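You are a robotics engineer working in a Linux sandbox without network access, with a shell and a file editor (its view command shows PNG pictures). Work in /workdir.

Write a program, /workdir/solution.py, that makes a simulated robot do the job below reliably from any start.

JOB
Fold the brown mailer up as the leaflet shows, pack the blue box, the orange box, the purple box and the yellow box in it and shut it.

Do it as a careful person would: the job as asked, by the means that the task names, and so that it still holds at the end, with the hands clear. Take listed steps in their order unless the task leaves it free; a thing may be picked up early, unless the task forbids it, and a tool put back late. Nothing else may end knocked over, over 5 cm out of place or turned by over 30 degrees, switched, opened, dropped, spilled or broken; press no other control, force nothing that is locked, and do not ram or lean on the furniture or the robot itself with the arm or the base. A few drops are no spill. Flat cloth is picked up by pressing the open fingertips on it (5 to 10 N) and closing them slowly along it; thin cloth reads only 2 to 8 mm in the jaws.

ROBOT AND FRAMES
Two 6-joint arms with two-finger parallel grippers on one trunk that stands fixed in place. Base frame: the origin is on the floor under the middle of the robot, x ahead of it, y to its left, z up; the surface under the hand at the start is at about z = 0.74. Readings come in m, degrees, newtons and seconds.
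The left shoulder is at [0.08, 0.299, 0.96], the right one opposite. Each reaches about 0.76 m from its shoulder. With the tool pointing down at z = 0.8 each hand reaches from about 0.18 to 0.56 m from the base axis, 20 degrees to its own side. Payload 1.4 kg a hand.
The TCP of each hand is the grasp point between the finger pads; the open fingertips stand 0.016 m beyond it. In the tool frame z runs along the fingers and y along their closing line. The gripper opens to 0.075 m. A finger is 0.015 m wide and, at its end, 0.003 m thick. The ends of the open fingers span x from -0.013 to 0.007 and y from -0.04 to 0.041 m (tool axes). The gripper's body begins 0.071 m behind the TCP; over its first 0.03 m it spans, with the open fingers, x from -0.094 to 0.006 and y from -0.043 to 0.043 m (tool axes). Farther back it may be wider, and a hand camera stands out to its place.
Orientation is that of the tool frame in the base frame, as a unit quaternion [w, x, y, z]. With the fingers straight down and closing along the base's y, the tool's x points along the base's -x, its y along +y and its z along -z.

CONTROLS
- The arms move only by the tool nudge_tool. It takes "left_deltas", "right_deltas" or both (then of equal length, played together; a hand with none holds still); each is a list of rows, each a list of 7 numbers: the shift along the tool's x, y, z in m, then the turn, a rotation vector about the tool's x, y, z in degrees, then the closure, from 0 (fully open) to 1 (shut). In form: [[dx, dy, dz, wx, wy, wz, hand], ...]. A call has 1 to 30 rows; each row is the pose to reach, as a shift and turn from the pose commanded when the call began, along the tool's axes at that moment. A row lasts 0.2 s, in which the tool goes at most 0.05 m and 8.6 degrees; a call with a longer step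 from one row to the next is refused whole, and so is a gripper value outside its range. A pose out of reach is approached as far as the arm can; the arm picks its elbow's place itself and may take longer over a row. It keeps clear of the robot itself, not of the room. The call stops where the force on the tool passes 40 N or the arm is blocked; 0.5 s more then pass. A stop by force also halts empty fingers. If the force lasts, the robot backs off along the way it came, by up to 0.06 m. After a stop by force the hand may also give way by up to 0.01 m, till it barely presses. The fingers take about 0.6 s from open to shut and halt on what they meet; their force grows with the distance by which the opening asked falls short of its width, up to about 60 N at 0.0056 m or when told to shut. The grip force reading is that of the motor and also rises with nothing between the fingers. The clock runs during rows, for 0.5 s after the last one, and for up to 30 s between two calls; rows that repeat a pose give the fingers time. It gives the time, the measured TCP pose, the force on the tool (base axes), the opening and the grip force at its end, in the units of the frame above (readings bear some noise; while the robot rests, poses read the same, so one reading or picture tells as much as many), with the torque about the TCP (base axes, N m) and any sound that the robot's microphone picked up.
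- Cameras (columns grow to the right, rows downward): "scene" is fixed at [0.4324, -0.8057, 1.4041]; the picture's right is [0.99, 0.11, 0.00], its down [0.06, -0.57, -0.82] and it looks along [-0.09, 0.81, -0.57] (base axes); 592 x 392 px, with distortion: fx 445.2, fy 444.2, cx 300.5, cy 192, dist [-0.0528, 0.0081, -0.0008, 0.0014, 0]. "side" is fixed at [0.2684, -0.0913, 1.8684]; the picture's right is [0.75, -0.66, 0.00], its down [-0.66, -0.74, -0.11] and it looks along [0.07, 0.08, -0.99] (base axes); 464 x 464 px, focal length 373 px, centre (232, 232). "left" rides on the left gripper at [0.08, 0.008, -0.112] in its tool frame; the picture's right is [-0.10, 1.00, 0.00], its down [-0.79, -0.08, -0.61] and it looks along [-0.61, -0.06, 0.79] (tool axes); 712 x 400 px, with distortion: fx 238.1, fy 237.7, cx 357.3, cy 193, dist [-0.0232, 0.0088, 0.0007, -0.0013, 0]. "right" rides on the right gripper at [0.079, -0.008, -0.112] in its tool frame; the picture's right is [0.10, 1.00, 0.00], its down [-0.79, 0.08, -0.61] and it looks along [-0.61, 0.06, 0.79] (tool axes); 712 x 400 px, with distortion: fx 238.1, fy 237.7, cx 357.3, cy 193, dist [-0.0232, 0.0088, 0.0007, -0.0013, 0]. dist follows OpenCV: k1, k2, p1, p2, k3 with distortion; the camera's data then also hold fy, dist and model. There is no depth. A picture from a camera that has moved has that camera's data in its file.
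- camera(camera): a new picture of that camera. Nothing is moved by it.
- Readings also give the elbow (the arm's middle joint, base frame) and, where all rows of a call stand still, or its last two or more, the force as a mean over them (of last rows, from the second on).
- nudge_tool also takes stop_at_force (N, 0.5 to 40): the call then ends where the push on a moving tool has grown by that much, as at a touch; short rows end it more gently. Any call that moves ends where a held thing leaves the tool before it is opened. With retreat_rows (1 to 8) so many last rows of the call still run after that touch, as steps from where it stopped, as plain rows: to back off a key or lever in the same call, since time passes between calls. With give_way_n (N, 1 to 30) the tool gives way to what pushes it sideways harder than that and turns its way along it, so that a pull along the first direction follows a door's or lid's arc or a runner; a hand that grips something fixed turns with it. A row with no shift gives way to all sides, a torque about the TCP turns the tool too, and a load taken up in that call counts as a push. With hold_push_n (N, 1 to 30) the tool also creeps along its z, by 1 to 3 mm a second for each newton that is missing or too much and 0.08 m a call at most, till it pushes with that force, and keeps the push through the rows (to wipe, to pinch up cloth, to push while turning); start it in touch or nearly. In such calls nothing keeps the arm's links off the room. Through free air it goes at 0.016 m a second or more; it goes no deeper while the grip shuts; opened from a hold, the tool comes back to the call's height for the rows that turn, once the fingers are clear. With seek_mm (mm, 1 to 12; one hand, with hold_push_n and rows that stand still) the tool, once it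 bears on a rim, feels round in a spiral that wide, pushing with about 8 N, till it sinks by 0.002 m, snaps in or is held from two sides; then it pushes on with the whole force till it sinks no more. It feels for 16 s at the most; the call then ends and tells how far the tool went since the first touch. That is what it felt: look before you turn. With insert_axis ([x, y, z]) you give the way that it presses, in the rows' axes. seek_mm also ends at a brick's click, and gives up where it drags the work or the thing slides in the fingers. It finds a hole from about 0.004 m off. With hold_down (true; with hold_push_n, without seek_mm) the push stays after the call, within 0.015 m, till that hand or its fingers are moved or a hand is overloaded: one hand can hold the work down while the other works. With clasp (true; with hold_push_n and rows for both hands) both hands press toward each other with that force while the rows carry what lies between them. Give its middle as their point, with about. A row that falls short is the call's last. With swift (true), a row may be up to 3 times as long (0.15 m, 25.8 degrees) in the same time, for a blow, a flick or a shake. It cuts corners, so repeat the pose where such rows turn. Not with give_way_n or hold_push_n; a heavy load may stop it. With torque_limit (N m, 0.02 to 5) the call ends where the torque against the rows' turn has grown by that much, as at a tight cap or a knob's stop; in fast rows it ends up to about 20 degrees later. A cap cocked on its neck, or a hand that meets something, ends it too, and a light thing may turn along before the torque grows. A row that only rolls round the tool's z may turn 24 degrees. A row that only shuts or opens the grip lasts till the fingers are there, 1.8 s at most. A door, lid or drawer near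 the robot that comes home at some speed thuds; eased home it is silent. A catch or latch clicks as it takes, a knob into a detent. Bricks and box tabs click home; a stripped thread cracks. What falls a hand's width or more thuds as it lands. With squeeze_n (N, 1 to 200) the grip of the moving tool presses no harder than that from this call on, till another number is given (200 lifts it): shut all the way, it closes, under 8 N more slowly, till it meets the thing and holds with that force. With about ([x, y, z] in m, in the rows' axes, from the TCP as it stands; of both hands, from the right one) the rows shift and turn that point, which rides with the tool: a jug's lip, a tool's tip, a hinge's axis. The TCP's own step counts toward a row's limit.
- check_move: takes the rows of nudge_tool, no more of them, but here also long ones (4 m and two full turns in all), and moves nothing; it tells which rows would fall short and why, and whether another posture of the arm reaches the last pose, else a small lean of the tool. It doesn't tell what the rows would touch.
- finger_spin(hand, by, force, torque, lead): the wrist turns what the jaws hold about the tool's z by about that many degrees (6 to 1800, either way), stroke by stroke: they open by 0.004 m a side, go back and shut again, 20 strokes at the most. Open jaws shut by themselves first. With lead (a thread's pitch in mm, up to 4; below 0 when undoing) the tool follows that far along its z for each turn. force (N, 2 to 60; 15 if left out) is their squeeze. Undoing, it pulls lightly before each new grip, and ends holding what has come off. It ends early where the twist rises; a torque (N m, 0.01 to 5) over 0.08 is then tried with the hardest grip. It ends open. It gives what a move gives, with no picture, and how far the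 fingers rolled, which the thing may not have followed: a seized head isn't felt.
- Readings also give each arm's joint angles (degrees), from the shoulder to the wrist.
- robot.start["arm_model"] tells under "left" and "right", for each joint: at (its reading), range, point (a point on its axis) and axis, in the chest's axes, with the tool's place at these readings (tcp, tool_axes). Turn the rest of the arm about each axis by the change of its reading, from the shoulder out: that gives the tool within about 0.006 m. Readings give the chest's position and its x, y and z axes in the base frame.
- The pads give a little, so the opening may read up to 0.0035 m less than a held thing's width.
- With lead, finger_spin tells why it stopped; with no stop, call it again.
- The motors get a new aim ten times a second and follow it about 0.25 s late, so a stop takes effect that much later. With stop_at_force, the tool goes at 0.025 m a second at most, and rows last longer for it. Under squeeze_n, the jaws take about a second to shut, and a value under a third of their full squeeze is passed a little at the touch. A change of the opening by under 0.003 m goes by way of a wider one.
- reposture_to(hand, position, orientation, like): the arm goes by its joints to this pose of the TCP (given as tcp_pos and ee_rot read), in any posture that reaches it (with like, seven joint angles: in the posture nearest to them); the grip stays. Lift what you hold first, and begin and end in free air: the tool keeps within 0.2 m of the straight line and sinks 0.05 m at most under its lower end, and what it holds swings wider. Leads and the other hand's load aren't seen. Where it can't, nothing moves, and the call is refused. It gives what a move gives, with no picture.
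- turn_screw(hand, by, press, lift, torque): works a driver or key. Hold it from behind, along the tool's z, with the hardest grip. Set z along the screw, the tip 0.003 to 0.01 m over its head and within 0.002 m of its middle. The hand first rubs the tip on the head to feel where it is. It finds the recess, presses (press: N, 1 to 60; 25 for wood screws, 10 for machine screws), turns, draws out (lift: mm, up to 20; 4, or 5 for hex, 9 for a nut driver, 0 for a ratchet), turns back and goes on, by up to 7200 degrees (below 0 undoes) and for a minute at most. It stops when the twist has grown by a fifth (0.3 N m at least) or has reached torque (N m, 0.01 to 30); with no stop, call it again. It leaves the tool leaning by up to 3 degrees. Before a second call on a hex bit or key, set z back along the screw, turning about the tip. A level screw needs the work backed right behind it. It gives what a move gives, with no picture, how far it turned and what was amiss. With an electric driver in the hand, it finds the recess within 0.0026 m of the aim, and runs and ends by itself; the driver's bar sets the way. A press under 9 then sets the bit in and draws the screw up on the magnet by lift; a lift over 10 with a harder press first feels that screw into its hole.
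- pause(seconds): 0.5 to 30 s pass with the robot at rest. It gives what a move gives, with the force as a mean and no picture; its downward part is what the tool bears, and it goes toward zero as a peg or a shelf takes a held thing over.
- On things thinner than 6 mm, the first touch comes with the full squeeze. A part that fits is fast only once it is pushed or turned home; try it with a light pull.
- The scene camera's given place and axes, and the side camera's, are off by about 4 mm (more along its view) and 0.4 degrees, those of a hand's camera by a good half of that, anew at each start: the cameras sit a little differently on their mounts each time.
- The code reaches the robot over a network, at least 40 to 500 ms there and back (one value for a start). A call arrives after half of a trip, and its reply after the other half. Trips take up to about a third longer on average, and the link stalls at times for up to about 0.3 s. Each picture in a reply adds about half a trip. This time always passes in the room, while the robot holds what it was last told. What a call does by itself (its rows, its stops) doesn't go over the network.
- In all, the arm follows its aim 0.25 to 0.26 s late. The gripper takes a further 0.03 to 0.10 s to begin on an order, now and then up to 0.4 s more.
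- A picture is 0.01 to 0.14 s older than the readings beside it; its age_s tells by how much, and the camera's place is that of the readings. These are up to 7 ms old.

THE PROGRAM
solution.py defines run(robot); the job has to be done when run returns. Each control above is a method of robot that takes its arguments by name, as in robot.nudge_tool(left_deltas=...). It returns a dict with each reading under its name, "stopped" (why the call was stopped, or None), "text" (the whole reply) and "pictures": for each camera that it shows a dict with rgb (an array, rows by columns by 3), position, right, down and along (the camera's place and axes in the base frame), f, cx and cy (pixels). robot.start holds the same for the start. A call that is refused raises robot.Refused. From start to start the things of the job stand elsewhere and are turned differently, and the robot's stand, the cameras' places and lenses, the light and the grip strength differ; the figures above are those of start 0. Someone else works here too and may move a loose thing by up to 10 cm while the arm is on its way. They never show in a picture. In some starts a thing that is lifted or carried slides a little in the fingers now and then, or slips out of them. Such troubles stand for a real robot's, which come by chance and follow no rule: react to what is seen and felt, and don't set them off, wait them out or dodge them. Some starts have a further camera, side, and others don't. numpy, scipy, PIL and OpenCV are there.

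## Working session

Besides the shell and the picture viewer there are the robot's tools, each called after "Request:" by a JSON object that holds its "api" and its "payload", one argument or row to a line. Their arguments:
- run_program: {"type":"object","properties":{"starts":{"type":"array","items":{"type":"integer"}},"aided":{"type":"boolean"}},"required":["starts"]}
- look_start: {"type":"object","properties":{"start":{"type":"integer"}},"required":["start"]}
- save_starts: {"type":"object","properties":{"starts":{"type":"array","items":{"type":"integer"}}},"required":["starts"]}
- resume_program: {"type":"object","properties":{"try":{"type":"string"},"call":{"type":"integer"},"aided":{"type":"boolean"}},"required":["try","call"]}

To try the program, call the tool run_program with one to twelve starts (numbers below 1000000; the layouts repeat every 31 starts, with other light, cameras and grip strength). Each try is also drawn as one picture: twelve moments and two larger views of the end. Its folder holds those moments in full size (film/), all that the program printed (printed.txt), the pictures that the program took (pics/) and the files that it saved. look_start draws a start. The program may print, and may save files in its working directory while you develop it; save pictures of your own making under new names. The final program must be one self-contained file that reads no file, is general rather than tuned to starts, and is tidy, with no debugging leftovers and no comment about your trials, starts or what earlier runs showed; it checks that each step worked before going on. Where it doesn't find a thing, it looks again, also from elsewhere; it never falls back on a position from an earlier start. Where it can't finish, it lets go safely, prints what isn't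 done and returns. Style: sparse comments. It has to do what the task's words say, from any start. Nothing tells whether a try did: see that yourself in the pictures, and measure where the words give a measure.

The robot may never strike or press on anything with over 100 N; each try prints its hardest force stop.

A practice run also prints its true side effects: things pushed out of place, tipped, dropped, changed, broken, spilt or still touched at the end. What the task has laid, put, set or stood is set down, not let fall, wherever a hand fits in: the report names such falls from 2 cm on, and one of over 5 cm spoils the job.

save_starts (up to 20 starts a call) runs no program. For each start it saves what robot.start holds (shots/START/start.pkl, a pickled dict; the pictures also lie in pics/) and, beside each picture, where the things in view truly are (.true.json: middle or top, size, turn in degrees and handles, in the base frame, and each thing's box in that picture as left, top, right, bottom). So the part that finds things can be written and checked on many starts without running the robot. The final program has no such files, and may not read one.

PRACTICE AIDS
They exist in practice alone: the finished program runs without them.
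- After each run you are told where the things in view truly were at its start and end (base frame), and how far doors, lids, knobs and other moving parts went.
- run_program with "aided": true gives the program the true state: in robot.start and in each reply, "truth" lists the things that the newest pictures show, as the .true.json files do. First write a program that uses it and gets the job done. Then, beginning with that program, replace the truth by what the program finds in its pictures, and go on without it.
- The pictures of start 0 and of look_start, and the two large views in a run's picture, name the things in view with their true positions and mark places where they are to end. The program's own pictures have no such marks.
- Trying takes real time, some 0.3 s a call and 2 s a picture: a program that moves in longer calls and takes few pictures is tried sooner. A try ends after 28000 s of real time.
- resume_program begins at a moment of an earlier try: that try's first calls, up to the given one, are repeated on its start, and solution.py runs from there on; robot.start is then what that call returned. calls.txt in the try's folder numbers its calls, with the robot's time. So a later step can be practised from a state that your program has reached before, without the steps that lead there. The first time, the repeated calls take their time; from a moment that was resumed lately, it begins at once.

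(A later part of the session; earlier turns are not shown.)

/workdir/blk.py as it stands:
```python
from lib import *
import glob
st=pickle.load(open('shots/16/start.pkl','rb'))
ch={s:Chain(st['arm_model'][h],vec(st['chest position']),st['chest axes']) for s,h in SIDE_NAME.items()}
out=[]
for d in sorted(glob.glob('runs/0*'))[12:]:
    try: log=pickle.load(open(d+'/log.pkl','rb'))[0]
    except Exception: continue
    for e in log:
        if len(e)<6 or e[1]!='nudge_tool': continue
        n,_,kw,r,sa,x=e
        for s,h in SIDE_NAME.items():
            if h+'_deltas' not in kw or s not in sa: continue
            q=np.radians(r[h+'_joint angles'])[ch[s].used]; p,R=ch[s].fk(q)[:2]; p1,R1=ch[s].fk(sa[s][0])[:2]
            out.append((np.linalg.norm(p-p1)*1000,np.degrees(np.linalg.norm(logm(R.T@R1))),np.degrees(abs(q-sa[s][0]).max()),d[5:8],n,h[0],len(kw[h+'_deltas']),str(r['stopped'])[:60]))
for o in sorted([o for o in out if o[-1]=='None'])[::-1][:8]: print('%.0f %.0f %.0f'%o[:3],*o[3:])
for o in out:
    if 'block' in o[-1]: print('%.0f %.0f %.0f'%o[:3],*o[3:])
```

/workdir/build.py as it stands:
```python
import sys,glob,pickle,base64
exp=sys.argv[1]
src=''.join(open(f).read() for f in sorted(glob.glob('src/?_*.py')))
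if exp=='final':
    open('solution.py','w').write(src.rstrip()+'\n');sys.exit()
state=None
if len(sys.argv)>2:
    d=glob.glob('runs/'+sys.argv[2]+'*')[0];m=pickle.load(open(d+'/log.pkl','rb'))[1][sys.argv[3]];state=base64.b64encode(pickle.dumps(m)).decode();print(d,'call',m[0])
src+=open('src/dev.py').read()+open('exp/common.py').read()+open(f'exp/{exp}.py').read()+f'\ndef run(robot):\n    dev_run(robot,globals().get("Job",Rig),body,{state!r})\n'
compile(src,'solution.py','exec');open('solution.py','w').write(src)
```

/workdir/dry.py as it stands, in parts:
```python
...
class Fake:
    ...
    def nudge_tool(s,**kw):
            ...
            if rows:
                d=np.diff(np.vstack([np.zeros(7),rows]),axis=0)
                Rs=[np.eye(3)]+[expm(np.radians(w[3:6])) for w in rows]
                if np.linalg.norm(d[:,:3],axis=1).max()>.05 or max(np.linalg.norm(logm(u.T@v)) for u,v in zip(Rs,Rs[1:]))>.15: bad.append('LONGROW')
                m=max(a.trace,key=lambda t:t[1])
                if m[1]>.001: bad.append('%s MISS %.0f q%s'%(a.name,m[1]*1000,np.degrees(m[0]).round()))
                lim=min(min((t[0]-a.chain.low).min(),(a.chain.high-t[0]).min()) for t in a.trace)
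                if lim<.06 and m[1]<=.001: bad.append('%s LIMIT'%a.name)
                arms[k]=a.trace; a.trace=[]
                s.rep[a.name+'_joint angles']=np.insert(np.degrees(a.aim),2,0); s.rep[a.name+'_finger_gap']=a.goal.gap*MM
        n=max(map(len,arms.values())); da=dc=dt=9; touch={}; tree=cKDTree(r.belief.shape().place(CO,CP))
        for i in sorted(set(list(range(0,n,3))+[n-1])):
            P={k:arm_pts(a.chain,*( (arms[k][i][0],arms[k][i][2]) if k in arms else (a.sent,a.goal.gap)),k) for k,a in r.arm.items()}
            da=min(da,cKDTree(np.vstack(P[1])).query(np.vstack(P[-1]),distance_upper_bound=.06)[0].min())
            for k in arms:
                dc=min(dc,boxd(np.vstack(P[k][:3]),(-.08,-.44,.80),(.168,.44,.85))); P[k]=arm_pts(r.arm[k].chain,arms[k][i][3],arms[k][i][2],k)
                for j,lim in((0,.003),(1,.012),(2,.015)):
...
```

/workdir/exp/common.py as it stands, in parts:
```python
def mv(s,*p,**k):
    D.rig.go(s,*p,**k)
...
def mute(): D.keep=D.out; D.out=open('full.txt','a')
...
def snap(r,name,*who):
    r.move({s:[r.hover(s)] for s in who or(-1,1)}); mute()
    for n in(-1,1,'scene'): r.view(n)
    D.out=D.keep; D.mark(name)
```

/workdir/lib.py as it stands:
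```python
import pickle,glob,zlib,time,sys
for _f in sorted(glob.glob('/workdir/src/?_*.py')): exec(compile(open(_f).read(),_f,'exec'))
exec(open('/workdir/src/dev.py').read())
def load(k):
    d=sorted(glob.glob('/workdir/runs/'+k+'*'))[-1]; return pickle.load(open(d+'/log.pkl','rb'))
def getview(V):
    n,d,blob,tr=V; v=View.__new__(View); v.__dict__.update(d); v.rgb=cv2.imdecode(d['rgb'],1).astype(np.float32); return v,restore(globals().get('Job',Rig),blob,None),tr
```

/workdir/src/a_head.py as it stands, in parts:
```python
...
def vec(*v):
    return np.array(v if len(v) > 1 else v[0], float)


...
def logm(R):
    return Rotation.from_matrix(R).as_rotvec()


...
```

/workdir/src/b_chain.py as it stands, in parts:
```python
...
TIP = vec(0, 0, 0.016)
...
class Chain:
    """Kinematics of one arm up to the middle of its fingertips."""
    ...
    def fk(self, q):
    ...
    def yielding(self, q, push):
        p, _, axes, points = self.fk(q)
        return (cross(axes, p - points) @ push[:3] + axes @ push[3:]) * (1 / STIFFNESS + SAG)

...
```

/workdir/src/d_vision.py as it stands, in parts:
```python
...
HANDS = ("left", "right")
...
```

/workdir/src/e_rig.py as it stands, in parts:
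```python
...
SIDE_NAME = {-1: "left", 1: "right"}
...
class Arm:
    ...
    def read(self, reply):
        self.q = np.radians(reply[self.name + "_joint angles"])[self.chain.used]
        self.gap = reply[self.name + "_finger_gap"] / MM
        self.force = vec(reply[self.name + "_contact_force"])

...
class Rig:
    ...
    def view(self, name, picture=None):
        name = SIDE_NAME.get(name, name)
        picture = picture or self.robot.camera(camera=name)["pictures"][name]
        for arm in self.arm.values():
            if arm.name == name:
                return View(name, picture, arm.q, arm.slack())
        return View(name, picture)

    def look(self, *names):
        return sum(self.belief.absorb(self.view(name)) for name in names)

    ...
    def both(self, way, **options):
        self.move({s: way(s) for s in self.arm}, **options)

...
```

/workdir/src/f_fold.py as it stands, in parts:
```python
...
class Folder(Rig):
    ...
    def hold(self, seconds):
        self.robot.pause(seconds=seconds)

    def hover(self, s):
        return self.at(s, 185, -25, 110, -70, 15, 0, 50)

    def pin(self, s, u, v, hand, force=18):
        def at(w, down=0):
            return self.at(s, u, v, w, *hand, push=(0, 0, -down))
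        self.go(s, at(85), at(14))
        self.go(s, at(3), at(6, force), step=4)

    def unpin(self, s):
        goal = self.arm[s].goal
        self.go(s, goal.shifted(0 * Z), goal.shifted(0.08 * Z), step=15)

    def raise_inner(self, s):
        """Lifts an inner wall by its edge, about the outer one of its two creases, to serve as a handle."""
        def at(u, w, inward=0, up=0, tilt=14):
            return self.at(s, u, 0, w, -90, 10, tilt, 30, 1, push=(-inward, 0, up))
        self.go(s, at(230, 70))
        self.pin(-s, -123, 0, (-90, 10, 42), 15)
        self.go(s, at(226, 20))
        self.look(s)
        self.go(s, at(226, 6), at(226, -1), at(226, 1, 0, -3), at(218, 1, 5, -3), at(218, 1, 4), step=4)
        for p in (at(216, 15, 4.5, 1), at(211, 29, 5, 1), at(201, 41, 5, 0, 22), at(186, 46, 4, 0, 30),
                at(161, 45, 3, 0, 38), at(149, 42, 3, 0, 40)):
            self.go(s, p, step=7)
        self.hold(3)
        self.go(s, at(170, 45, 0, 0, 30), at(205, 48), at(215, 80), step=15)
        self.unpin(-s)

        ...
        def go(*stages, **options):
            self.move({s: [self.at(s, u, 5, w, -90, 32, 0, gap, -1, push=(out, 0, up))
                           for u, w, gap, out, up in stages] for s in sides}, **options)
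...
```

```bash
cd /workdir && python3 - <<'E'
from lib import *
np.set_printoptions(precision=3)
log=load('041')[0]; e=log[-1]
print(e[3]['text'][:900]); print(np.array(e[2]['left_deltas'])[[0,3,6,10,-1]]); print(np.degrees(e[4][-1][0]),np.degrees(e[4][-1][1]))
for k,n in(('021',52),('021',76),('023',46)):
  try:
    e=[e for e in load(k)[0] if e[0]==n][0]; print(e[3]['stopped'],[e[3][h+'_contact_force'] for h in HANDS])
  except Exception as x: print(x)
E
python3 blk.py | tail -2
```

```text
time_s: 54.6
left_tcp_pos: [0.3815, -0.1519, 0.7559]
left_ee_rot: [0.084, -0.021, 0.932, -0.353]
left_contact_force: [0.9, -1.5, 1.0]
left_wrist_torque: [-0.02, -0.02, -0.03]
left_finger_gap: 0.0
left_finger_force: 42.9
left_joint angles: [45.2, 56.4, 0.0, 87.9, -2.7, 70.2, 54.7]
left_elbow: [0.229, 0.1299, 1.1059]
right_tcp_pos: [0.3876, -0.2546, 0.8298]
right_ee_rot: [0.089, -0.016, 0.991, 0.101]
right_contact_force: [-0.1, -0.4, 0.0]
right_wrist_torque: [0.0, -0.02, 0.04]
right_finger_gap: 0.0305
right_finger_force: 0.1
right_joint angles: [2.1, 21.3, 0.0, 115.0, 33.1, 78.6, 1.3]
right_elbow: [0.1761, -0.2959, 1.206]
left joints allow a turn about the tool's z of: [180.0, -60.0]
chest position: [-0.0001, 0.0001, 0.9599]
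chest axes: [[1.0, 0.0, 0.0], [0.0, 1.0, 0.0], [0.0, 0.0, 1.0]]
stops so far: 1
stopped in row 16 (left hand): the arm was blocked; the commanded pose is now the measu
[[  0.      0.002   0.003   0.047  -0.034   0.022   1.   ]
 [  0.004   0.014   0.01   -1.276   0.271  -0.233   1.   ]
 [  0.015   0.04    0.013  -5.935   1.715  -1.209   1.   ]
 [  0.031   0.074   0.015 -12.171   3.761  -2.32    1.   ]
 [  0.054   0.117   0.013 -20.068   6.59   -3.437   1.   ]]
[45.377 62.197 91.292  9.989 77.054 52.098] [44.947 56.41  87.323 -1.773 70.777 54.049]
stopped in row 14 (right hand): the arm was blocked (hand on something outside); the commanded pose is now the measured one [[-0.5, 0.9, 1.6], [1.1, -0.8, 5.4]]
stopped in row 10 (right hand): the arm was blocked (hand on something outside); the commanded pose is now the measured one [[0.6, -0.1, 2.4], [2.0, -0.1, 4.9]]
stopped in row 3 (left hand): the arm was blocked (hand on something outside); the commanded pose is now the measured one [[-1.1, 0.0, -0.2], [2.6, 0.8, 2.5]]
176 30 19 040 33 l 20 stopped in row 20 (left hand): the arm was blocked; the comm
137 22 13 041 33 l 16 stopped in row 16 (left hand): the arm was blocked; the comm
```

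```bash
cd /workdir && cat > blk.py <<'E'
from lib import *
import glob
st=pickle.load(open('shots/16/start.pkl','rb'))
ch={s:Chain(st['arm_model'][h],vec(st['chest position']),st['chest axes']) for s,h in SIDE_NAME.items()}
out=[]
for d in sorted(glob.glob('runs/0*'))[12:]:
    try: log=pickle.load(open(d+'/log.pkl','rb'))[0]
    except Exception: continue
    last=None
    for e in log:
        if len(e)<6 or e[1]!='nudge_tool': continue
        n,_,kw,r,sa,x=e
        for s,h in SIDE_NAME.items():
            if h+'_deltas' not in kw or s not in sa or last is None: continue
            def tcp(q): p,R=ch[s].fk(q)[:2]; return p-R@TIP,R
            q=np.radians(r[h+'_joint angles'])[ch[s].used]; p,R=tcp(q); p1,R1=tcp(sa[s][0]); p0,R0=tcp(np.radians(last[h+'_joint angles'])[ch[s].used])
            row=vec(kw[h+'_deltas'][-1]); N=np.linalg.norm
            out.append((N(p-p1)*1000,np.degrees(N(logm(R.T@R1))),N(row[:3])*1000,N(row[3:6]),N(p-p0)*1000,np.degrees(sa[s][0]-q).round(),d[5:8],n,h[0],len(kw[h+'_deltas']),'BLK'*('block' in str(r['stopped'])) or str(r['stopped'])[:20]))
        last=r
print('lag deg cmd cmddeg moved')
for o in sorted(out)[::-1][:22]: print('%.0f %.0f | %.0f %.0f | %.0f'%o[:5],*o[5:])
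E
python3 blk.py
```

```text
lag deg cmd cmddeg movedTraceback (most recent call last):
  File "/workdir/blk.py", line 21, in <module>
    for o in sorted(out)[::-1][:22]: print('%.0f %.0f | %.0f %.0f | %.0f'%o[:5],*o[5:])
             ~~~~~~^^^^^
ValueError: The truth value of an array with more than one element is ambiguous. Use a.any() or a.all()
```

```bash
cd /workdir && sed -i 's/sorted(out)/sorted(out,key=lambda o:o[0])/' blk.py; python3 blk.py
```

```text
lag deg cmd cmddeg moved
168 30 | 177 30 | 9 [ 0.  7.  4. 19.  7. -4.] 040 33 l 20 BLK
156 30 | 16 3 | 1 [-0. 10.  6. 11. 13. -0.] 020 41 r 2 None
145 27 | 24 5 | 1 [-0. 10.  5. 11.  9.  1.] 020 48 l 3 None
142 27 | 20 4 | 1 [-0.  9.  6. 10. 12. -0.] 020 40 r 2 None
137 25 | 105 17 | 21 [ 1.  9.  6.  7. 15. -4.] 037 72 l 14 None
131 22 | 130 21 | 8 [ 0.  6.  3. 13.  7. -3.] 041 33 l 16 BLK
127 23 | 136 24 | 17 [-0.  7.  5. 11. -1.  0.] 030 72 r 17 None
126 20 | 119 18 | 11 [ 1.  8.  4.  8.  3. -1.] 021 36 r 15 None
123 20 | 123 20 | 0 [ 1.  7.  5.  8.  3. -1.] 021 48 r 18 None
123 23 | 20 4 | 3 [-0.  8.  5.  9. 10. -0.] 020 39 r 2 None
123 21 | 119 18 | 4 [ 1. 10.  1. 10.  4.  1.] 021 52 r 15 BLK
122 23 | 29 5 | 6 [-0.  8.  4.  9.  8.  1.] 020 47 l 3 None
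121 22 | 130 23 | 17 [-0.  7.  4. 11. -1.  0.] 032 73 r 16 None
120 22 | 130 23 | 18 [-0.  7.  4. 11. -1.  0.] 033 75 r 16 None
119 22 | 128 23 | 18 [ 0.  7.  4. 11. -1.  0.] 031 73 r 16 None
119 18 | 124 20 | 7 [ 0.  8.  4.  5.  7. -0.] 023 19 r 16 None
118 19 | 124 20 | 11 [-0.  8.  3.  6.  6.  1.] 023 49 r 16 None
118 21 | 118 21 | 1 [-0.  8.  4.  9. -4.  0.] 039 148 l 12 stopped in row 12 (r
118 18 | 119 18 | 13 [ 0.  8.  4.  6.  4. -0.] 021 24 r 15 None
118 18 | 119 18 | 6 [ 1.  9.  2.  7.  5. -1.] 021 76 r 15 BLK
117 19 | 43 7 | 6 [-2.  9.  3.  3. 11. -2.] 035 87 l 5 None
117 21 | 117 22 | 2 [-0.  8.  4.  9. -5. -0.] 039 140 l 12 stopped in row 12 (r
```

```bash
cd /workdir && python3 - <<'E'
p='src/f_fold.py'; s=open(p).read()
s=s.replace("""        self.go(s, at(3), at(6, force), step=4)
""","""        self.go(s, at(3), at(6, force / 2), step=4)
        self.go(s, at(6, force))
""")
open(p,'w').write(s)
E
python3 build.py e23 013 placed
```

```text
runs/013_start16 call 28
```

Request:
{"api": "resume_program", "payload": {
  "try": "013_start16",
  "call": 28,
  "aided": true
}}

```text
start 16: the program ran to its end; ended at 56 s after 6 calls; force stops 0; side effects: sm box right side is still touched; picture: runs/042_start16/film.png
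truly, at the start (base frame, m): brown mailer middle [0.4, -0.049, 0.741], turned -89.0 degrees; blue box middle [0.457, 0.328, 0.757], turned 102.0 degrees; brown mailer inside top [0.404, -0.049, 0.743], turned -89.0 degrees; orange box middle [0.673, 0.11, 0.754], turned -122.0 degrees; purple box middle [0.667, -0.241, 0.754], turned -167.0 degrees; yellow box middle [0.552, -0.227, 0.751], turned 33.0 degrees; brown mailer right front ear middle [0.32, -0.175, 0.741], turned to -0.0 degrees (shut 90.0, open 0.0); brown mailer right outer wall middle [0.402, -0.18, 0.741], turned to 0.0 degrees (shut 90.0, open 0.0); brown mailer right wall top middle [0.403, -0.211, 0.741], turned to 0.0 degrees (shut 90.0, open 0.0); brown mailer front wall middle [0.316, -0.05, 0.741], turned to -0.0 degrees (shut 90.0, open 0.0); brown mailer right inner wall middle [0.403, -0.241, 0.741], turned to 0.0 degrees (shut 90.0, open 0.0); brown mailer right back ear middle [0.485, -0.172, 0.741], turned to 0.0 degrees (shut 90.0, open 0.0); brown mailer back wall middle [0.484, -0.047, 0.741], turned to -0.0 degrees (shut 90.0, open 0.0); brown mailer left front ear middle [0.315, 0.074, 0.741], turned to -0.0 degrees (shut 90.0, open 0.0); brown mailer left outer wall middle [0.398, 0.082, 0.741], turned to -0.0 degrees (shut 90.0, open 0.0); brown mailer right lid wing middle [0.57, -0.158, 0.741], turned to 0.0 degrees (shut 90.0, open 0.0)
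truly, at the end (base frame, m): brown mailer middle [0.383, -0.036, 0.742], turned -89.0 degrees; blue box middle [0.457, 0.328, 0.757], turned 102.0 degrees; brown mailer inside top [0.387, -0.036, 0.743], turned -89.0 degrees; orange box middle [0.673, 0.11, 0.754], turned -122.0 degrees; purple box middle [0.667, -0.241, 0.754], turned -167.0 degrees; yellow box middle [0.552, -0.227, 0.751], turned 33.0 degrees; brown mailer right outer wall middle [0.385, -0.167, 0.742], turned to -0.0 degrees (shut 90.0, open 0.0); brown mailer right wall top middle [0.386, -0.198, 0.742], turned to 0.1 degrees (shut 90.0, open 0.0); brown mailer right front ear middle [0.303, -0.162, 0.742], turned to 0.3 degrees (shut 90.0, open 0.0); brown mailer right inner wall middle [0.386, -0.228, 0.742], turned to 0.0 degrees (shut 90.0, open 0.0); brown mailer right back ear middle [0.468, -0.159, 0.742], turned to 0.3 degrees (shut 90.0, open 0.0); brown mailer front wall middle [0.3, -0.037, 0.742], turned to 0.6 degrees (shut 90.0, open 0.0); brown mailer back wall middle [0.468, -0.035, 0.742], turned to -0.0 degrees (shut 90.0, open 0.0); brown mailer right lid wing middle [0.553, -0.145, 0.742], turned to 0.3 degrees (shut 90.0, open 0.0); brown mailer lid middle [0.55, -0.033, 0.741], turned to 0.0 degrees (shut 90.0, open 0.0); brown mailer left outer wall middle [0.382, 0.095, 0.742], turned to 0.8 degrees (shut 90.0, open 0.0)
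truly, parts that move: brown mailer right front ear turns from 90 (shut) to 0 (open) degrees: -0 at the start, -0 to 0.3 on the way, 0.3 at the end; brown mailer right outer wall turns from 90 (shut) to 0 (open) degrees: 0 at the start, 0 to 0 on the way, -0 at the end; brown mailer right wall top turns from 90 (shut) to 0 (open) degrees: 0 at the start, 0 to 0.1 on the way, 0.1 at the end; brown mailer front wall turns from 90 (shut) to 0 (open) degrees: -0 at the start, -0 to 0.6 on the way, 0.6 at the end; brown mailer right inner wall turns from 90 (shut) to 0 (open) degrees: 0 at the start, 0 to 0 on the way, 0 at the end; brown mailer right back ear turns from 90 (shut) to 0 (open) degrees: 0 at the start, 0 to 0.3 on the way, 0.3 at the end; brown mailer back wall turns from 90 (shut) to 0 (open) degrees: -0 at the start, -0 to -0 on the way, -0 at the end; brown mailer left front ear turns from 90 (shut) to 0 (open) degrees: -0 at the start, -0 to 0.1 on the way, 0.1 at the end
```

```bash
cd /workdir && ./lg 0
```

```text
29 L(-186 -25 109.6)e(-1 0 0)F(2 4 0)g50 R(185 -26 108.4)e(0 -1 -2)F(-1 2 0)g50 M(-3 -4 2 y0) 
   pic#0 scene 
31 R(231 1 71.0)e(1 1 1)F(-1 -4 1)g30 
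32 L(124 -3 13.8)e(1 -3 0)F(-1 0 2)g0 
33 L(124 -5 5.4)e(1 -5 -1)F(2 2 4)g0 
34 L(128 1 14.2)e(5 1 8)F(1 1 0)g0  stops so far: 1 stopped in row 6 (left hand): the arm was blocked; the commanded pose is now the measured one
EXC Failed('stopped in row 6 (left hand): the arm was blocked; the commanded pose is now the measured one') [('body', 881), ('raise_inner', 641), ('pin', 630), ('go', 581), ('move', 577)]
== mark end 34 real 15
```

```bash
cd /workdir && sed -i 's/self.pin(-s, -123, 0, (-90, 10, 42), 15)/self.pin(-s, -123, 0, (-90, 10, 30), 14)/' src/f_fold.py
python3 - <<'E'
p='dry.py'; s=open(p).read()
s=s.replace("                arms[k]=a.trace;","                ld=np.degrees(a.chain.yielding(a.aim,a.goal.push))\n                if abs(ld).max()>10.5: bad.append('LEAD%s'%ld.round())\n                arms[k]=a.trace;")
open(p,'w').write(s)
E
python3 dry.py e23 .387 -.039 -90; python3 build.py e23 013 placed
```

```text
== mark inners
32 calls
runs/013_start16 call 28
```

Request:
{"api": "resume_program", "payload": {
  "try": "013_start16",
  "call": 28,
  "aided": true
}}

```text
start 16: the program ran to its end; ended at 121 s after 40 calls; force stops 0; side effects: none; picture: runs/043_start16/film.png
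truly, at the start (base frame, m): brown mailer middle [0.4, -0.049, 0.741], turned -89.0 degrees; blue box middle [0.457, 0.328, 0.757], turned 102.0 degrees; brown mailer inside top [0.404, -0.049, 0.743], turned -89.0 degrees; orange box middle [0.673, 0.11, 0.754], turned -122.0 degrees; purple box middle [0.667, -0.241, 0.754], turned -167.0 degrees; yellow box middle [0.552, -0.227, 0.751], turned 33.0 degrees; brown mailer right front ear middle [0.32, -0.175, 0.741], turned to -0.0 degrees (shut 90.0, open 0.0); brown mailer right outer wall middle [0.402, -0.18, 0.741], turned to 0.0 degrees (shut 90.0, open 0.0); brown mailer right wall top middle [0.403, -0.211, 0.741], turned to 0.0 degrees (shut 90.0, open 0.0); brown mailer front wall middle [0.316, -0.05, 0.741], turned to -0.0 degrees (shut 90.0, open 0.0); brown mailer right inner wall middle [0.403, -0.241, 0.741], turned to 0.0 degrees (shut 90.0, open 0.0); brown mailer right back ear middle [0.485, -0.172, 0.741], turned to 0.0 degrees (shut 90.0, open 0.0); brown mailer back wall middle [0.484, -0.047, 0.741], turned to -0.0 degrees (shut 90.0, open 0.0); brown mailer left front ear middle [0.315, 0.074, 0.741], turned to -0.0 degrees (shut 90.0, open 0.0); brown mailer left outer wall middle [0.398, 0.082, 0.741], turned to -0.0 degrees (shut 90.0, open 0.0); brown mailer right lid wing middle [0.57, -0.158, 0.741], turned to 0.0 degrees (shut 90.0, open 0.0)
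truly, at the end (base frame, m): brown mailer middle [0.383, -0.036, 0.742], turned -89.0 degrees; blue box middle [0.457, 0.328, 0.757], turned 102.0 degrees; brown mailer inside top [0.387, -0.036, 0.743], turned -89.0 degrees; orange box middle [0.673, 0.11, 0.754], turned -122.0 degrees; purple box middle [0.667, -0.241, 0.754], turned -167.0 degrees; yellow box middle [0.552, -0.227, 0.751], turned 33.0 degrees; brown mailer left inner wall middle [0.381, 0.156, 0.742], turned to 0.0 degrees (shut 90.0, open 0.0); brown mailer right inner wall middle [0.386, -0.228, 0.742], turned to -0.0 degrees (shut 90.0, open 0.0); brown mailer left wall top middle [0.381, 0.126, 0.742], turned to 0.3 degrees (shut 90.0, open 0.0); brown mailer right wall top middle [0.386, -0.198, 0.742], turned to 0.3 degrees (shut 90.0, open 0.0); brown mailer left outer wall middle [0.381, 0.095, 0.741], turned to -0.0 degrees (shut 90.0, open 0.0); brown mailer right outer wall middle [0.385, -0.167, 0.741], turned to -0.0 degrees (shut 90.0, open 0.0); brown mailer left front ear middle [0.299, 0.088, 0.742], turned to 0.1 degrees (shut 90.0, open 0.0); brown mailer right front ear middle [0.303, -0.162, 0.742], turned to 0.2 degrees (shut 90.0, open 0.0); brown mailer right back ear middle [0.468, -0.159, 0.742], turned to 0.3 degrees (shut 90.0, open 0.0); brown mailer left back ear middle [0.464, 0.09, 0.742], turned to 0.1 degrees (shut 90.0, open 0.0)
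truly, parts that move: brown mailer right front ear turns from 90 (shut) to 0 (open) degrees: -0 at the start, -0 to 0.3 on the way, 0.2 at the end; brown mailer right outer wall turns from 90 (shut) to 0 (open) degrees: 0 at the start, 0 to 0 on the way, -0 at the end; brown mailer right wall top turns from 90 (shut) to 0 (open) degrees: 0 at the start, 0 to 7.9 on the way, 0.3 at the end; brown mailer front wall turns from 90 (shut) to 0 (open) degrees: -0 at the start, -0 to 0.6 on the way, 0.5 at the end; brown mailer right inner wall turns from 90 (shut) to 0 (open) degrees: 0 at the start, -0.1 to 7.4 on the way, -0 at the end; brown mailer right back ear turns from 90 (shut) to 0 (open) degrees: 0 at the start, 0 to 0.3 on the way, 0.3 at the end; brown mailer back wall turns from 90 (shut) to 0 (open) degrees: -0 at the start, -0 to -0 on the way, 0 at the end; brown mailer left front ear turns from 90 (shut) to 0 (open) degrees: -0 at the start, -0 to 0.1 on the way, 0.1 at the end
```

```bash
cd /workdir && ./lg 0
```

```text
29 L(-186 -25 109.6)e(-1 0 0)F(2 4 0)g50 R(185 -26 108.4)e(0 -1 -2)F(-1 2 0)g50 M(-3 -4 2 y0) 
   pic#0 scene 
31 R(230 1 69.4)e(0 1 -1)F(-1 -4 1)g30 
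32 L(125 -4 15.3)e(2 -4 1)F(0 1 2)g0 
33 L(124 -4 5.5)e(1 -4 0)F(0 -2 6)g0 
34 L(122 -1 6.4)e(-1 -1 0)F(2 2 13)g0 
35 R(226 -1 20.2)e(0 -1 0)F(2 0 2)g30 
   pic#1 right 
37 R(219 -4 -0.3)e(1 -4 -1)F(5 3 0)g31 
38 R(217 -4 14.1)e(1 -4 -1)F(5 2 -2)g31 ri7 rt8
39 R(188 2 33.9)e(-23 2 5)F(0 -1 -2)g30 ri0 rt0
40 R(177 -2 46.1)e(-24 -2 5)F(0 -1 -2)g30 
41 R(168 0 52.8)e(-18 0 7)F(0 2 0)g30 
42 R(151 -3 50.3)e(-10 -3 5)F(1 0 1)g30 
43 R(136 -3 47.8)e(-13 -3 6)F(1 1 1)g30 
45 R(215 -1 78.5)e(0 -1 -1)F(-1 -3 -1)g30 
46 L(123 -2 82.3)e(0 -3 -4)F(-1 -1 -2)g0 
47 L(-183 -28 108.6)e(2 -3 -1)F(1 1 0)g50 R(186 -29 108.1)e(1 -4 -2)F(0 3 0)g50 
48 L(-230 -4 69.1)e(0 -4 -1)F(0 -2 1)g30 
49 R(-126 -3 14.1)e(-3 -3 0)F(0 0 2)g0 
50 R(-125 -6 2.6)e(-2 -6 -3)F(-2 3 4)g0 
51 R(-124 -5 3.4)e(-1 -5 -3)F(-3 3 13)g0 
52 L(-226 0 22.2)e(0 0 2)F(-1 0 2)g30 
   pic#2 left 
54 L(-219 -3 0.9)e(-1 -3 0)F(-5 -3 1)g30 
55 L(-217 -2 15.2)e(-1 -2 0)F(-4 3 -2)g30 li7 lt8
56 L(-188 4 36.8)e(23 4 8)F(0 -1 -2)g30 li0 lt0
57 L(-177 1 48.6)e(24 1 8)F(2 3 -1)g30 
58 L(-169 -2 52.7)e(17 -2 7)F(0 1 -1)g30 
59 L(-150 -2 51.3)e(11 -2 6)F(0 0 1)g30 
60 L(-138 -1 48.2)e(11 -1 6)F(-1 0 1)g30 
62 L(-215 0 78.1)e(0 0 -2)F(1 2 -2)g30 
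63 R(-124 -3 82.1)e(-1 -3 -4)F(2 -2 -2)g0 
64 L(-186 -28 108.5)e(-1 -3 -2)F(1 1 0)g50 R(185 -26 108.8)e(0 -1 -1)F(-1 2 0)g50 
65 L(-186 -28 108.5)e(-1 -3 -2)F(0 2 0)g50 R(186 -26 108.9)e(1 -1 -1)F(-2 3 0)g50 
== mark inners 68 real 107
== mark end 68 real 107
```

```bash
cd /workdir && cat > exp/e23.py <<'E'
def body(r):
    E=r.belief.expect
    r.both(lambda s:[r.hover(s)]); r.view('scene')
    for s in(1,-1):
        def at(u, w, inward=0, up=0, tilt=8, lean=-3 if s>0 else 10, cam=-78 if s>0 else -90):
            return r.at(s, u, 0, w, cam, lean, tilt, 30, 1, push=(-inward, 0, up))
        mute(); mv(s, at(230, 70)); r.pin(-s, -123, 0, (-90, 10, 30), 14); mv(s, at(226, 20)); r.look(s); D.out=D.keep
        mv(s, at(226, 6), at(226, -1), at(226, 1, 0, -3), at(218, 1, 5, -3), at(218, 1, 5), step=4)
        if s>0:
            mv(s,at(218,11,6,1),at(218,9,6,1,8,25),at(216,10,6,1,40,28),at(214,12,5,1,50,28,-90),step=7,swing=8)
            for p in (at(208,24,4,2,50,28,-90),at(200,34,4,2,50,20,-90),at(186, 42, 4, 1, 45,10,-90),at(161, 45, 3, 0, 42,10,-90), at(149, 42, 3, 0, 42,10,-90)): mv(s,p,step=7)
        else:
            mv(s,at(216,14,7,1),at(211,29,8,0),step=7)
            for p in (at(201,40,6,0,25),at(186, 44, 4, 0, 35),at(161, 45, 3, 0, 42), at(149, 42, 3, 0, 42)): mv(s,p,step=7)
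        r.hold(3)
        mv(s, at(170, 45, 0, 0, 40,10,-90), at(205, 48,0,0,20,10,-90), at(215, 80,0,0,20,10,-90), step=15)
        mute(); r.unpin(-s); E(('top',s),52,5); r.both(lambda s:[r.hover(s)]); D.out=D.keep
    snap(r,'inners')
E
python3 dry.py e23 .387 -.039 -90; python3 build.py e23 013 placed
```

```text
== mark inners
31 calls
runs/013_start16 call 28
```

Request:
{"api": "resume_program", "payload": {
  "try": "013_start16",
  "call": 28,
  "aided": true
}}

```text
start 16: the program ran to its end; ended at 122 s after 39 calls; force stops 0; side effects: none; picture: runs/044_start16/film.png
truly, at the start (base frame, m): brown mailer middle [0.4, -0.049, 0.741], turned -89.0 degrees; blue box middle [0.457, 0.328, 0.757], turned 102.0 degrees; brown mailer inside top [0.404, -0.049, 0.743], turned -89.0 degrees; orange box middle [0.673, 0.11, 0.754], turned -122.0 degrees; purple box middle [0.667, -0.241, 0.754], turned -167.0 degrees; yellow box middle [0.552, -0.227, 0.751], turned 33.0 degrees; brown mailer right front ear middle [0.32, -0.175, 0.741], turned to -0.0 degrees (shut 90.0, open 0.0); brown mailer right outer wall middle [0.402, -0.18, 0.741], turned to 0.0 degrees (shut 90.0, open 0.0); brown mailer right wall top middle [0.403, -0.211, 0.741], turned to 0.0 degrees (shut 90.0, open 0.0); brown mailer front wall middle [0.316, -0.05, 0.741], turned to -0.0 degrees (shut 90.0, open 0.0); brown mailer right inner wall middle [0.403, -0.241, 0.741], turned to 0.0 degrees (shut 90.0, open 0.0); brown mailer right back ear middle [0.485, -0.172, 0.741], turned to 0.0 degrees (shut 90.0, open 0.0); brown mailer back wall middle [0.484, -0.047, 0.741], turned to -0.0 degrees (shut 90.0, open 0.0); brown mailer left front ear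 middle [0.315, 0.074, 0.741], turned to -0.0 degrees (shut 90.0, open 0.0); brown mailer left outer wall middle [0.398, 0.082, 0.741], turned to -0.0 degrees (shut 90.0, open 0.0); brown mailer right lid wing middle [0.57, -0.158, 0.741], turned to 0.0 degrees (shut 90.0, open 0.0)
truly, at the end (base frame, m): brown mailer middle [0.383, -0.036, 0.742], turned -89.0 degrees; blue box middle [0.457, 0.328, 0.757], turned 102.0 degrees; brown mailer inside top [0.387, -0.036, 0.743], turned -89.0 degrees; orange box middle [0.673, 0.11, 0.754], turned -122.0 degrees; purple box middle [0.667, -0.241, 0.754], turned -167.0 degrees; yellow box middle [0.552, -0.227, 0.751], turned 33.0 degrees; brown mailer left inner wall middle [0.381, 0.14, 0.767], turned to 57.4 degrees (shut 90.0, open 0.0); brown mailer right inner wall middle [0.386, -0.228, 0.742], turned to 0.2 degrees (shut 90.0, open 0.0); brown mailer left wall top middle [0.381, 0.126, 0.742], turned to 8.0 degrees (shut 90.0, open 0.0); brown mailer right wall top middle [0.386, -0.198, 0.742], turned to 0.5 degrees (shut 90.0, open 0.0); brown mailer left outer wall middle [0.381, 0.095, 0.741], turned to -0.0 degrees (shut 90.0, open 0.0); brown mailer right outer wall middle [0.385, -0.167, 0.741], turned to -0.0 degrees (shut 90.0, open 0.0); brown mailer right front ear middle [0.303, -0.162, 0.742], turned to 0.2 degrees (shut 90.0, open 0.0); brown mailer left front ear middle [0.299, 0.087, 0.742], turned to 0.1 degrees (shut 90.0, open 0.0); brown mailer left back ear middle [0.464, 0.09, 0.742], turned to 0.1 degrees (shut 90.0, open 0.0); brown mailer right back ear middle [0.468, -0.16, 0.742], turned to 0.3 degrees (shut 90.0, open 0.0)
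truly, parts that move: brown mailer right front ear turns from 90 (shut) to 0 (open) degrees: -0 at the start, -0 to 0.3 on the way, 0.2 at the end; brown mailer right outer wall turns from 90 (shut) to 0 (open) degrees: 0 at the start, 0 to 0 on the way, -0 at the end; brown mailer right wall top turns from 90 (shut) to 0 (open) degrees: 0 at the start, 0 to 0.7 on the way, 0.5 at the end; brown mailer front wall turns from 90 (shut) to 0 (open) degrees: -0 at the start, -0 to 0.6 on the way, 0.5 at the end; brown mailer right inner wall turns from 90 (shut) to 0 (open) degrees: 0 at the start, 0 to 0.4 on the way, 0.2 at the end; brown mailer right back ear turns from 90 (shut) to 0 (open) degrees: 0 at the start, 0 to 0.3 on the way, 0.3 at the end; brown mailer back wall turns from 90 (shut) to 0 (open) degrees: -0 at the start, -0 to -0 on the way, 0 at the end; brown mailer left front ear turns from 90 (shut) to 0 (open) degrees: -0 at the start, -0 to 0.1 on the way, 0.1 at the end
```

```bash
cd /workdir && ./lg 0
```

```text
29 L(-187 -25 109.7)e(-2 0 0)F(2 3 0)g50 R(185 -26 108.4)e(0 -1 -2)F(-1 1 0)g50 M(-3 -4 2 y0) 
   pic#0 scene 
37 R(220 -1 -0.2)e(2 -1 -1)F(8 -5 1)g31 
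38 R(194 -11 21.4)e(-20 -11 9)F(0 1 1)g30 
39 R(190 -9 34.3)e(-18 -9 10)F(1 1 0)g30 
40 R(183 -4 48.2)e(-17 -4 14)F(0 -2 1)g30 
41 R(169 -3 53.3)e(-17 -3 11)F(0 -2 1)g30 
42 R(150 -6 49.1)e(-11 -6 4)F(1 2 -2)g30 
43 R(137 -3 47.3)e(-12 -3 5)F(2 3 0)g30 
45 R(217 -1 78.0)e(2 -1 -2)F(-1 0 -2)g30 
54 L(-218 -3 0.7)e(0 -3 0)F(-8 -2 0)g30 
55 L(-211 -2 30.9)e(0 -2 2)F(-9 -2 0)g31 li15 lt17
56 L(-199 -3 44.3)e(2 -3 4)F(-4 3 2)g30 li31 lt21
57 L(-175 -2 55.8)e(11 -2 12)F(-2 0 5)g30 li60
58 L(-150 -2 55.0)e(11 -2 10)F(-1 -3 3)g30 li89 lt19
59 L(-140 -2 50.6)e(9 -2 9)F(-2 -2 2)g30 li102
61 L(-216 -1 79.3)e(-1 -1 -1)F(1 -1 -1)g30 li57 lt8
64 L(-184 -24 111.2)e(1 1 1)F(0 1 0)g50 R(185 -27 110.1)e(0 -2 0)F(-2 2 0)g50 
== mark inners 67 real 86
== mark end 67 real 86
```

```bash
cd /workdir && cat > exp/e23.py <<'E'
def body(r):
    E=r.belief.expect; E(('top',1),0,1); E(('top',-1),8,1); E(('inner',-1),57,2)
    for s in(1,-1):
        def at(u, w, inward=0, up=0, tilt=8):
            return r.at(s, u, 0, w, -90, 10, tilt, 36, 1, push=(-inward, 0, up))
        mute(); mv(s, at(230, 70)); r.pin(-s, -123, 0, (-90, 10, 30), 15)
        if s>0:
            mv(s, at(226, 20)); r.look(s); D.out=D.keep
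            mv(s, at(226, 6), at(226, -1), at(226, 1, 0, -3), at(218, 1, 5, -3), at(218, 1, 5), step=4)
            mv(s,at(216,14,7,1),at(210,31,8,0),step=7)
            mv(s,at(217,14,6,0),at(219,10,0,0),at(228,10),step=5)
        D.out=D.keep
        mv(s,at(230,8,0,0,55))
        for p in (at(212,7,1,0,55),at(198,12,2,2,55),at(187,19,2,3,55),at(177,26,3,3,55),at(166,29,4,2,55),at(152,28,5,1,55)) if s>0 else (at(190,12,0,0,55),at(171,13,4,3,55),at(165,15,7,4,55),at(158,18,8,4,55),at(152,19,8,2,55)): mv(s,p,step=5)
        r.hold(3)
        mv(s, at(175, 25, 0, 0, 55), at(215, 20,0,0,55), at(230, 70,0,0,20), step=15)
        mute(); r.unpin(-s); E(('top',s),52,5); r.both(lambda s:[r.hover(s)]); D.out=D.keep
    snap(r,'inners')
E
python3 dry.py e23 .387 -.039 -90; python3 build.py e23 044 inners
```

```text
== mark inners
32 calls
runs/044_start16 call 67
```

Request:
{"api": "resume_program", "payload": {
  "try": "044_start16",
  "call": 67,
  "aided": true
}}

```text
start 16: the program ran to its end; ended at 205 s after 38 calls; force stops 0; side effects: none; picture: runs/045_start16/film.png
truly, at the start (base frame, m): brown mailer middle [0.4, -0.049, 0.741], turned -89.0 degrees; blue box middle [0.457, 0.328, 0.757], turned 102.0 degrees; brown mailer inside top [0.404, -0.049, 0.743], turned -89.0 degrees; orange box middle [0.673, 0.11, 0.754], turned -122.0 degrees; purple box middle [0.667, -0.241, 0.754], turned -167.0 degrees; yellow box middle [0.552, -0.227, 0.751], turned 33.0 degrees; brown mailer right front ear middle [0.32, -0.175, 0.741], turned to -0.0 degrees (shut 90.0, open 0.0); brown mailer right outer wall middle [0.402, -0.18, 0.741], turned to 0.0 degrees (shut 90.0, open 0.0); brown mailer right wall top middle [0.403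, -0.211, 0.741], turned to 0.0 degrees (shut 90.0, open 0.0); brown mailer front wall middle [0.316, -0.05, 0.741], turned to -0.0 degrees (shut 90.0, open 0.0); brown mailer right inner wall middle [0.403, -0.241, 0.741], turned to 0.0 degrees (shut 90.0, open 0.0); brown mailer right back ear middle [0.485, -0.172, 0.741], turned to 0.0 degrees (shut 90.0, open 0.0); brown mailer back wall middle [0.484, -0.047, 0.741], turned to -0.0 degrees (shut 90.0, open 0.0); brown mailer left front ear middle [0.315, 0.074, 0.741], turned to -0.0 degrees (shut 90.0, open 0.0); brown mailer left outer wall middle [0.398, 0.082, 0.741], turned to -0.0 degrees (shut 90.0, open 0.0); brown mailer right lid wing middle [0.57, -0.158, 0.741], turned to 0.0 degrees (shut 90.0, open 0.0)
truly, at the end (base frame, m): brown mailer middle [0.383, -0.036, 0.742], turned -89.0 degrees; blue box middle [0.457, 0.328, 0.757], turned 102.0 degrees; brown mailer inside top [0.387, -0.036, 0.743], turned -89.0 degrees; orange box middle [0.673, 0.11, 0.754], turned -122.0 degrees; purple box middle [0.667, -0.241, 0.754], turned -167.0 degrees; yellow box middle [0.552, -0.227, 0.751], turned 33.0 degrees; brown mailer right inner wall middle [0.386, -0.21, 0.771], turned to 3.8 degrees (shut 90.0, open 0.0); brown mailer left inner wall middle [0.381, 0.14, 0.767], turned to 60.9 degrees (shut 90.0, open 0.0); brown mailer right wall top middle [0.386, -0.196, 0.745], turned to 59.2 degrees (shut 90.0, open 0.0); brown mailer left wall top middle [0.381, 0.126, 0.742], turned to 6.0 degrees (shut 90.0, open 0.0); brown mailer left outer wall middle [0.381, 0.095, 0.741], turned to -0.0 degrees (shut 90.0, open 0.0); brown mailer right outer wall middle [0.385, -0.167, 0.741], turned to -0.0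 degrees (shut 90.0, open 0.0); brown mailer left front ear middle [0.299, 0.087, 0.742], turned to 0.1 degrees (shut 90.0, open 0.0); brown mailer right front ear middle [0.303, -0.162, 0.742], turned to 0.2 degrees (shut 90.0, open 0.0); brown mailer left back ear middle [0.464, 0.09, 0.742], turned to 0.1 degrees (shut 90.0, open 0.0); brown mailer right back ear middle [0.468, -0.159, 0.742], turned to 0.3 degrees (shut 90.0, open 0.0)
truly, parts that move: brown mailer right front ear turns from 90 (shut) to 0 (open) degrees: -0 at the start, -0 to 0.3 on the way, 0.2 at the end; brown mailer right outer wall turns from 90 (shut) to 0 (open) degrees: 0 at the start, 0 to 0 on the way, -0 at the end; brown mailer right wall top turns from 90 (shut) to 0 (open) degrees: 0 at the start, 0 to 106 on the way, 59.2 at the end; brown mailer front wall turns from 90 (shut) to 0 (open) degrees: -0 at the start, -0 to 0.6 on the way, 0.5 at the end; brown mailer right inner wall turns from 90 (shut) to 0 (open) degrees: 0 at the start, 0 to 16.1 on the way, 3.8 at the end; brown mailer right back ear turns from 90 (shut) to 0 (open) degrees: 0 at the start, 0 to 0.3 on the way, 0.3 at the end; brown mailer back wall turns from 90 (shut) to 0 (open) degrees: -0 at the start, -0 to -0 on the way, 0 at the end; brown mailer left front ear turns from 90 (shut) to 0 (open) degrees: -0 at the start, -0 to 0.1 on the way, 0.1 at the end
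```

```bash
cd /workdir && ./lg 0
```

```text
74 R(218 -5 0.1)e(0 -5 -1)F(5 -1 -1)g36 
75 R(208 -5 33.5)e(-2 -5 3)F(8 -1 0)g36 ri16 rt22
76 R(228 -4 8.1)e(0 -4 -2)F(0 1 1)g36 ri3 rt7
77 R(230 1 8.7)e(0 1 1)F(-3 -3 2)g36 
78 R(210 -2 5.5)e(-2 -2 -1)F(2 2 -2)g36 rt10
79 R(196 -1 15.3)e(-2 -1 3)F(4 2 -2)g36 ri12 rt18
80 R(186 0 22.4)e(-1 0 3)F(6 2 -3)g36 ri15 rt33
81 R(172 0 32.2)e(-5 0 6)F(4 3 -3)g36 rt60
82 R(161 0 34.0)e(-5 0 5)F(4 3 -2)g36 rt79
83 R(144 -1 33.7)e(-8 -1 6)F(3 1 0)g36 ri12 rt106
85 R(231 -2 68.1)e(1 -2 -2)F(2 2 -2)g36 ri4 rt59
92 L(-231 2 8.2)e(-1 2 0)F(2 -3 2)g36 
93 L(-192 -2 9.8)e(-2 -2 -2)F(-1 2 -1)g36 li77 lt11
94 L(-162 -2 22.6)e(9 -2 10)F(-3 1 -1)g36 li92 lt13
95 L(-150 -3 30.6)e(15 -3 16)F(-3 2 -2)g36 li107 lt17
96 L(-138 -4 39.4)e(20 -4 21)F(-3 1 -1)g36 li114
97 L(-132 -6 40.7)e(20 -6 22)F(-2 0 0)g36 li119
99 L(-230 -2 68.7)e(0 -2 -1)F(-1 0 -2)g36 li61 lt6
102 L(-185 -25 109.9)e(0 0 0)F(0 -1 -1)g50 R(185 -27 110.0)e(0 -2 0)F(-2 2 0)g50 
== mark inners 105 real 97
== mark end 105 real 97
```

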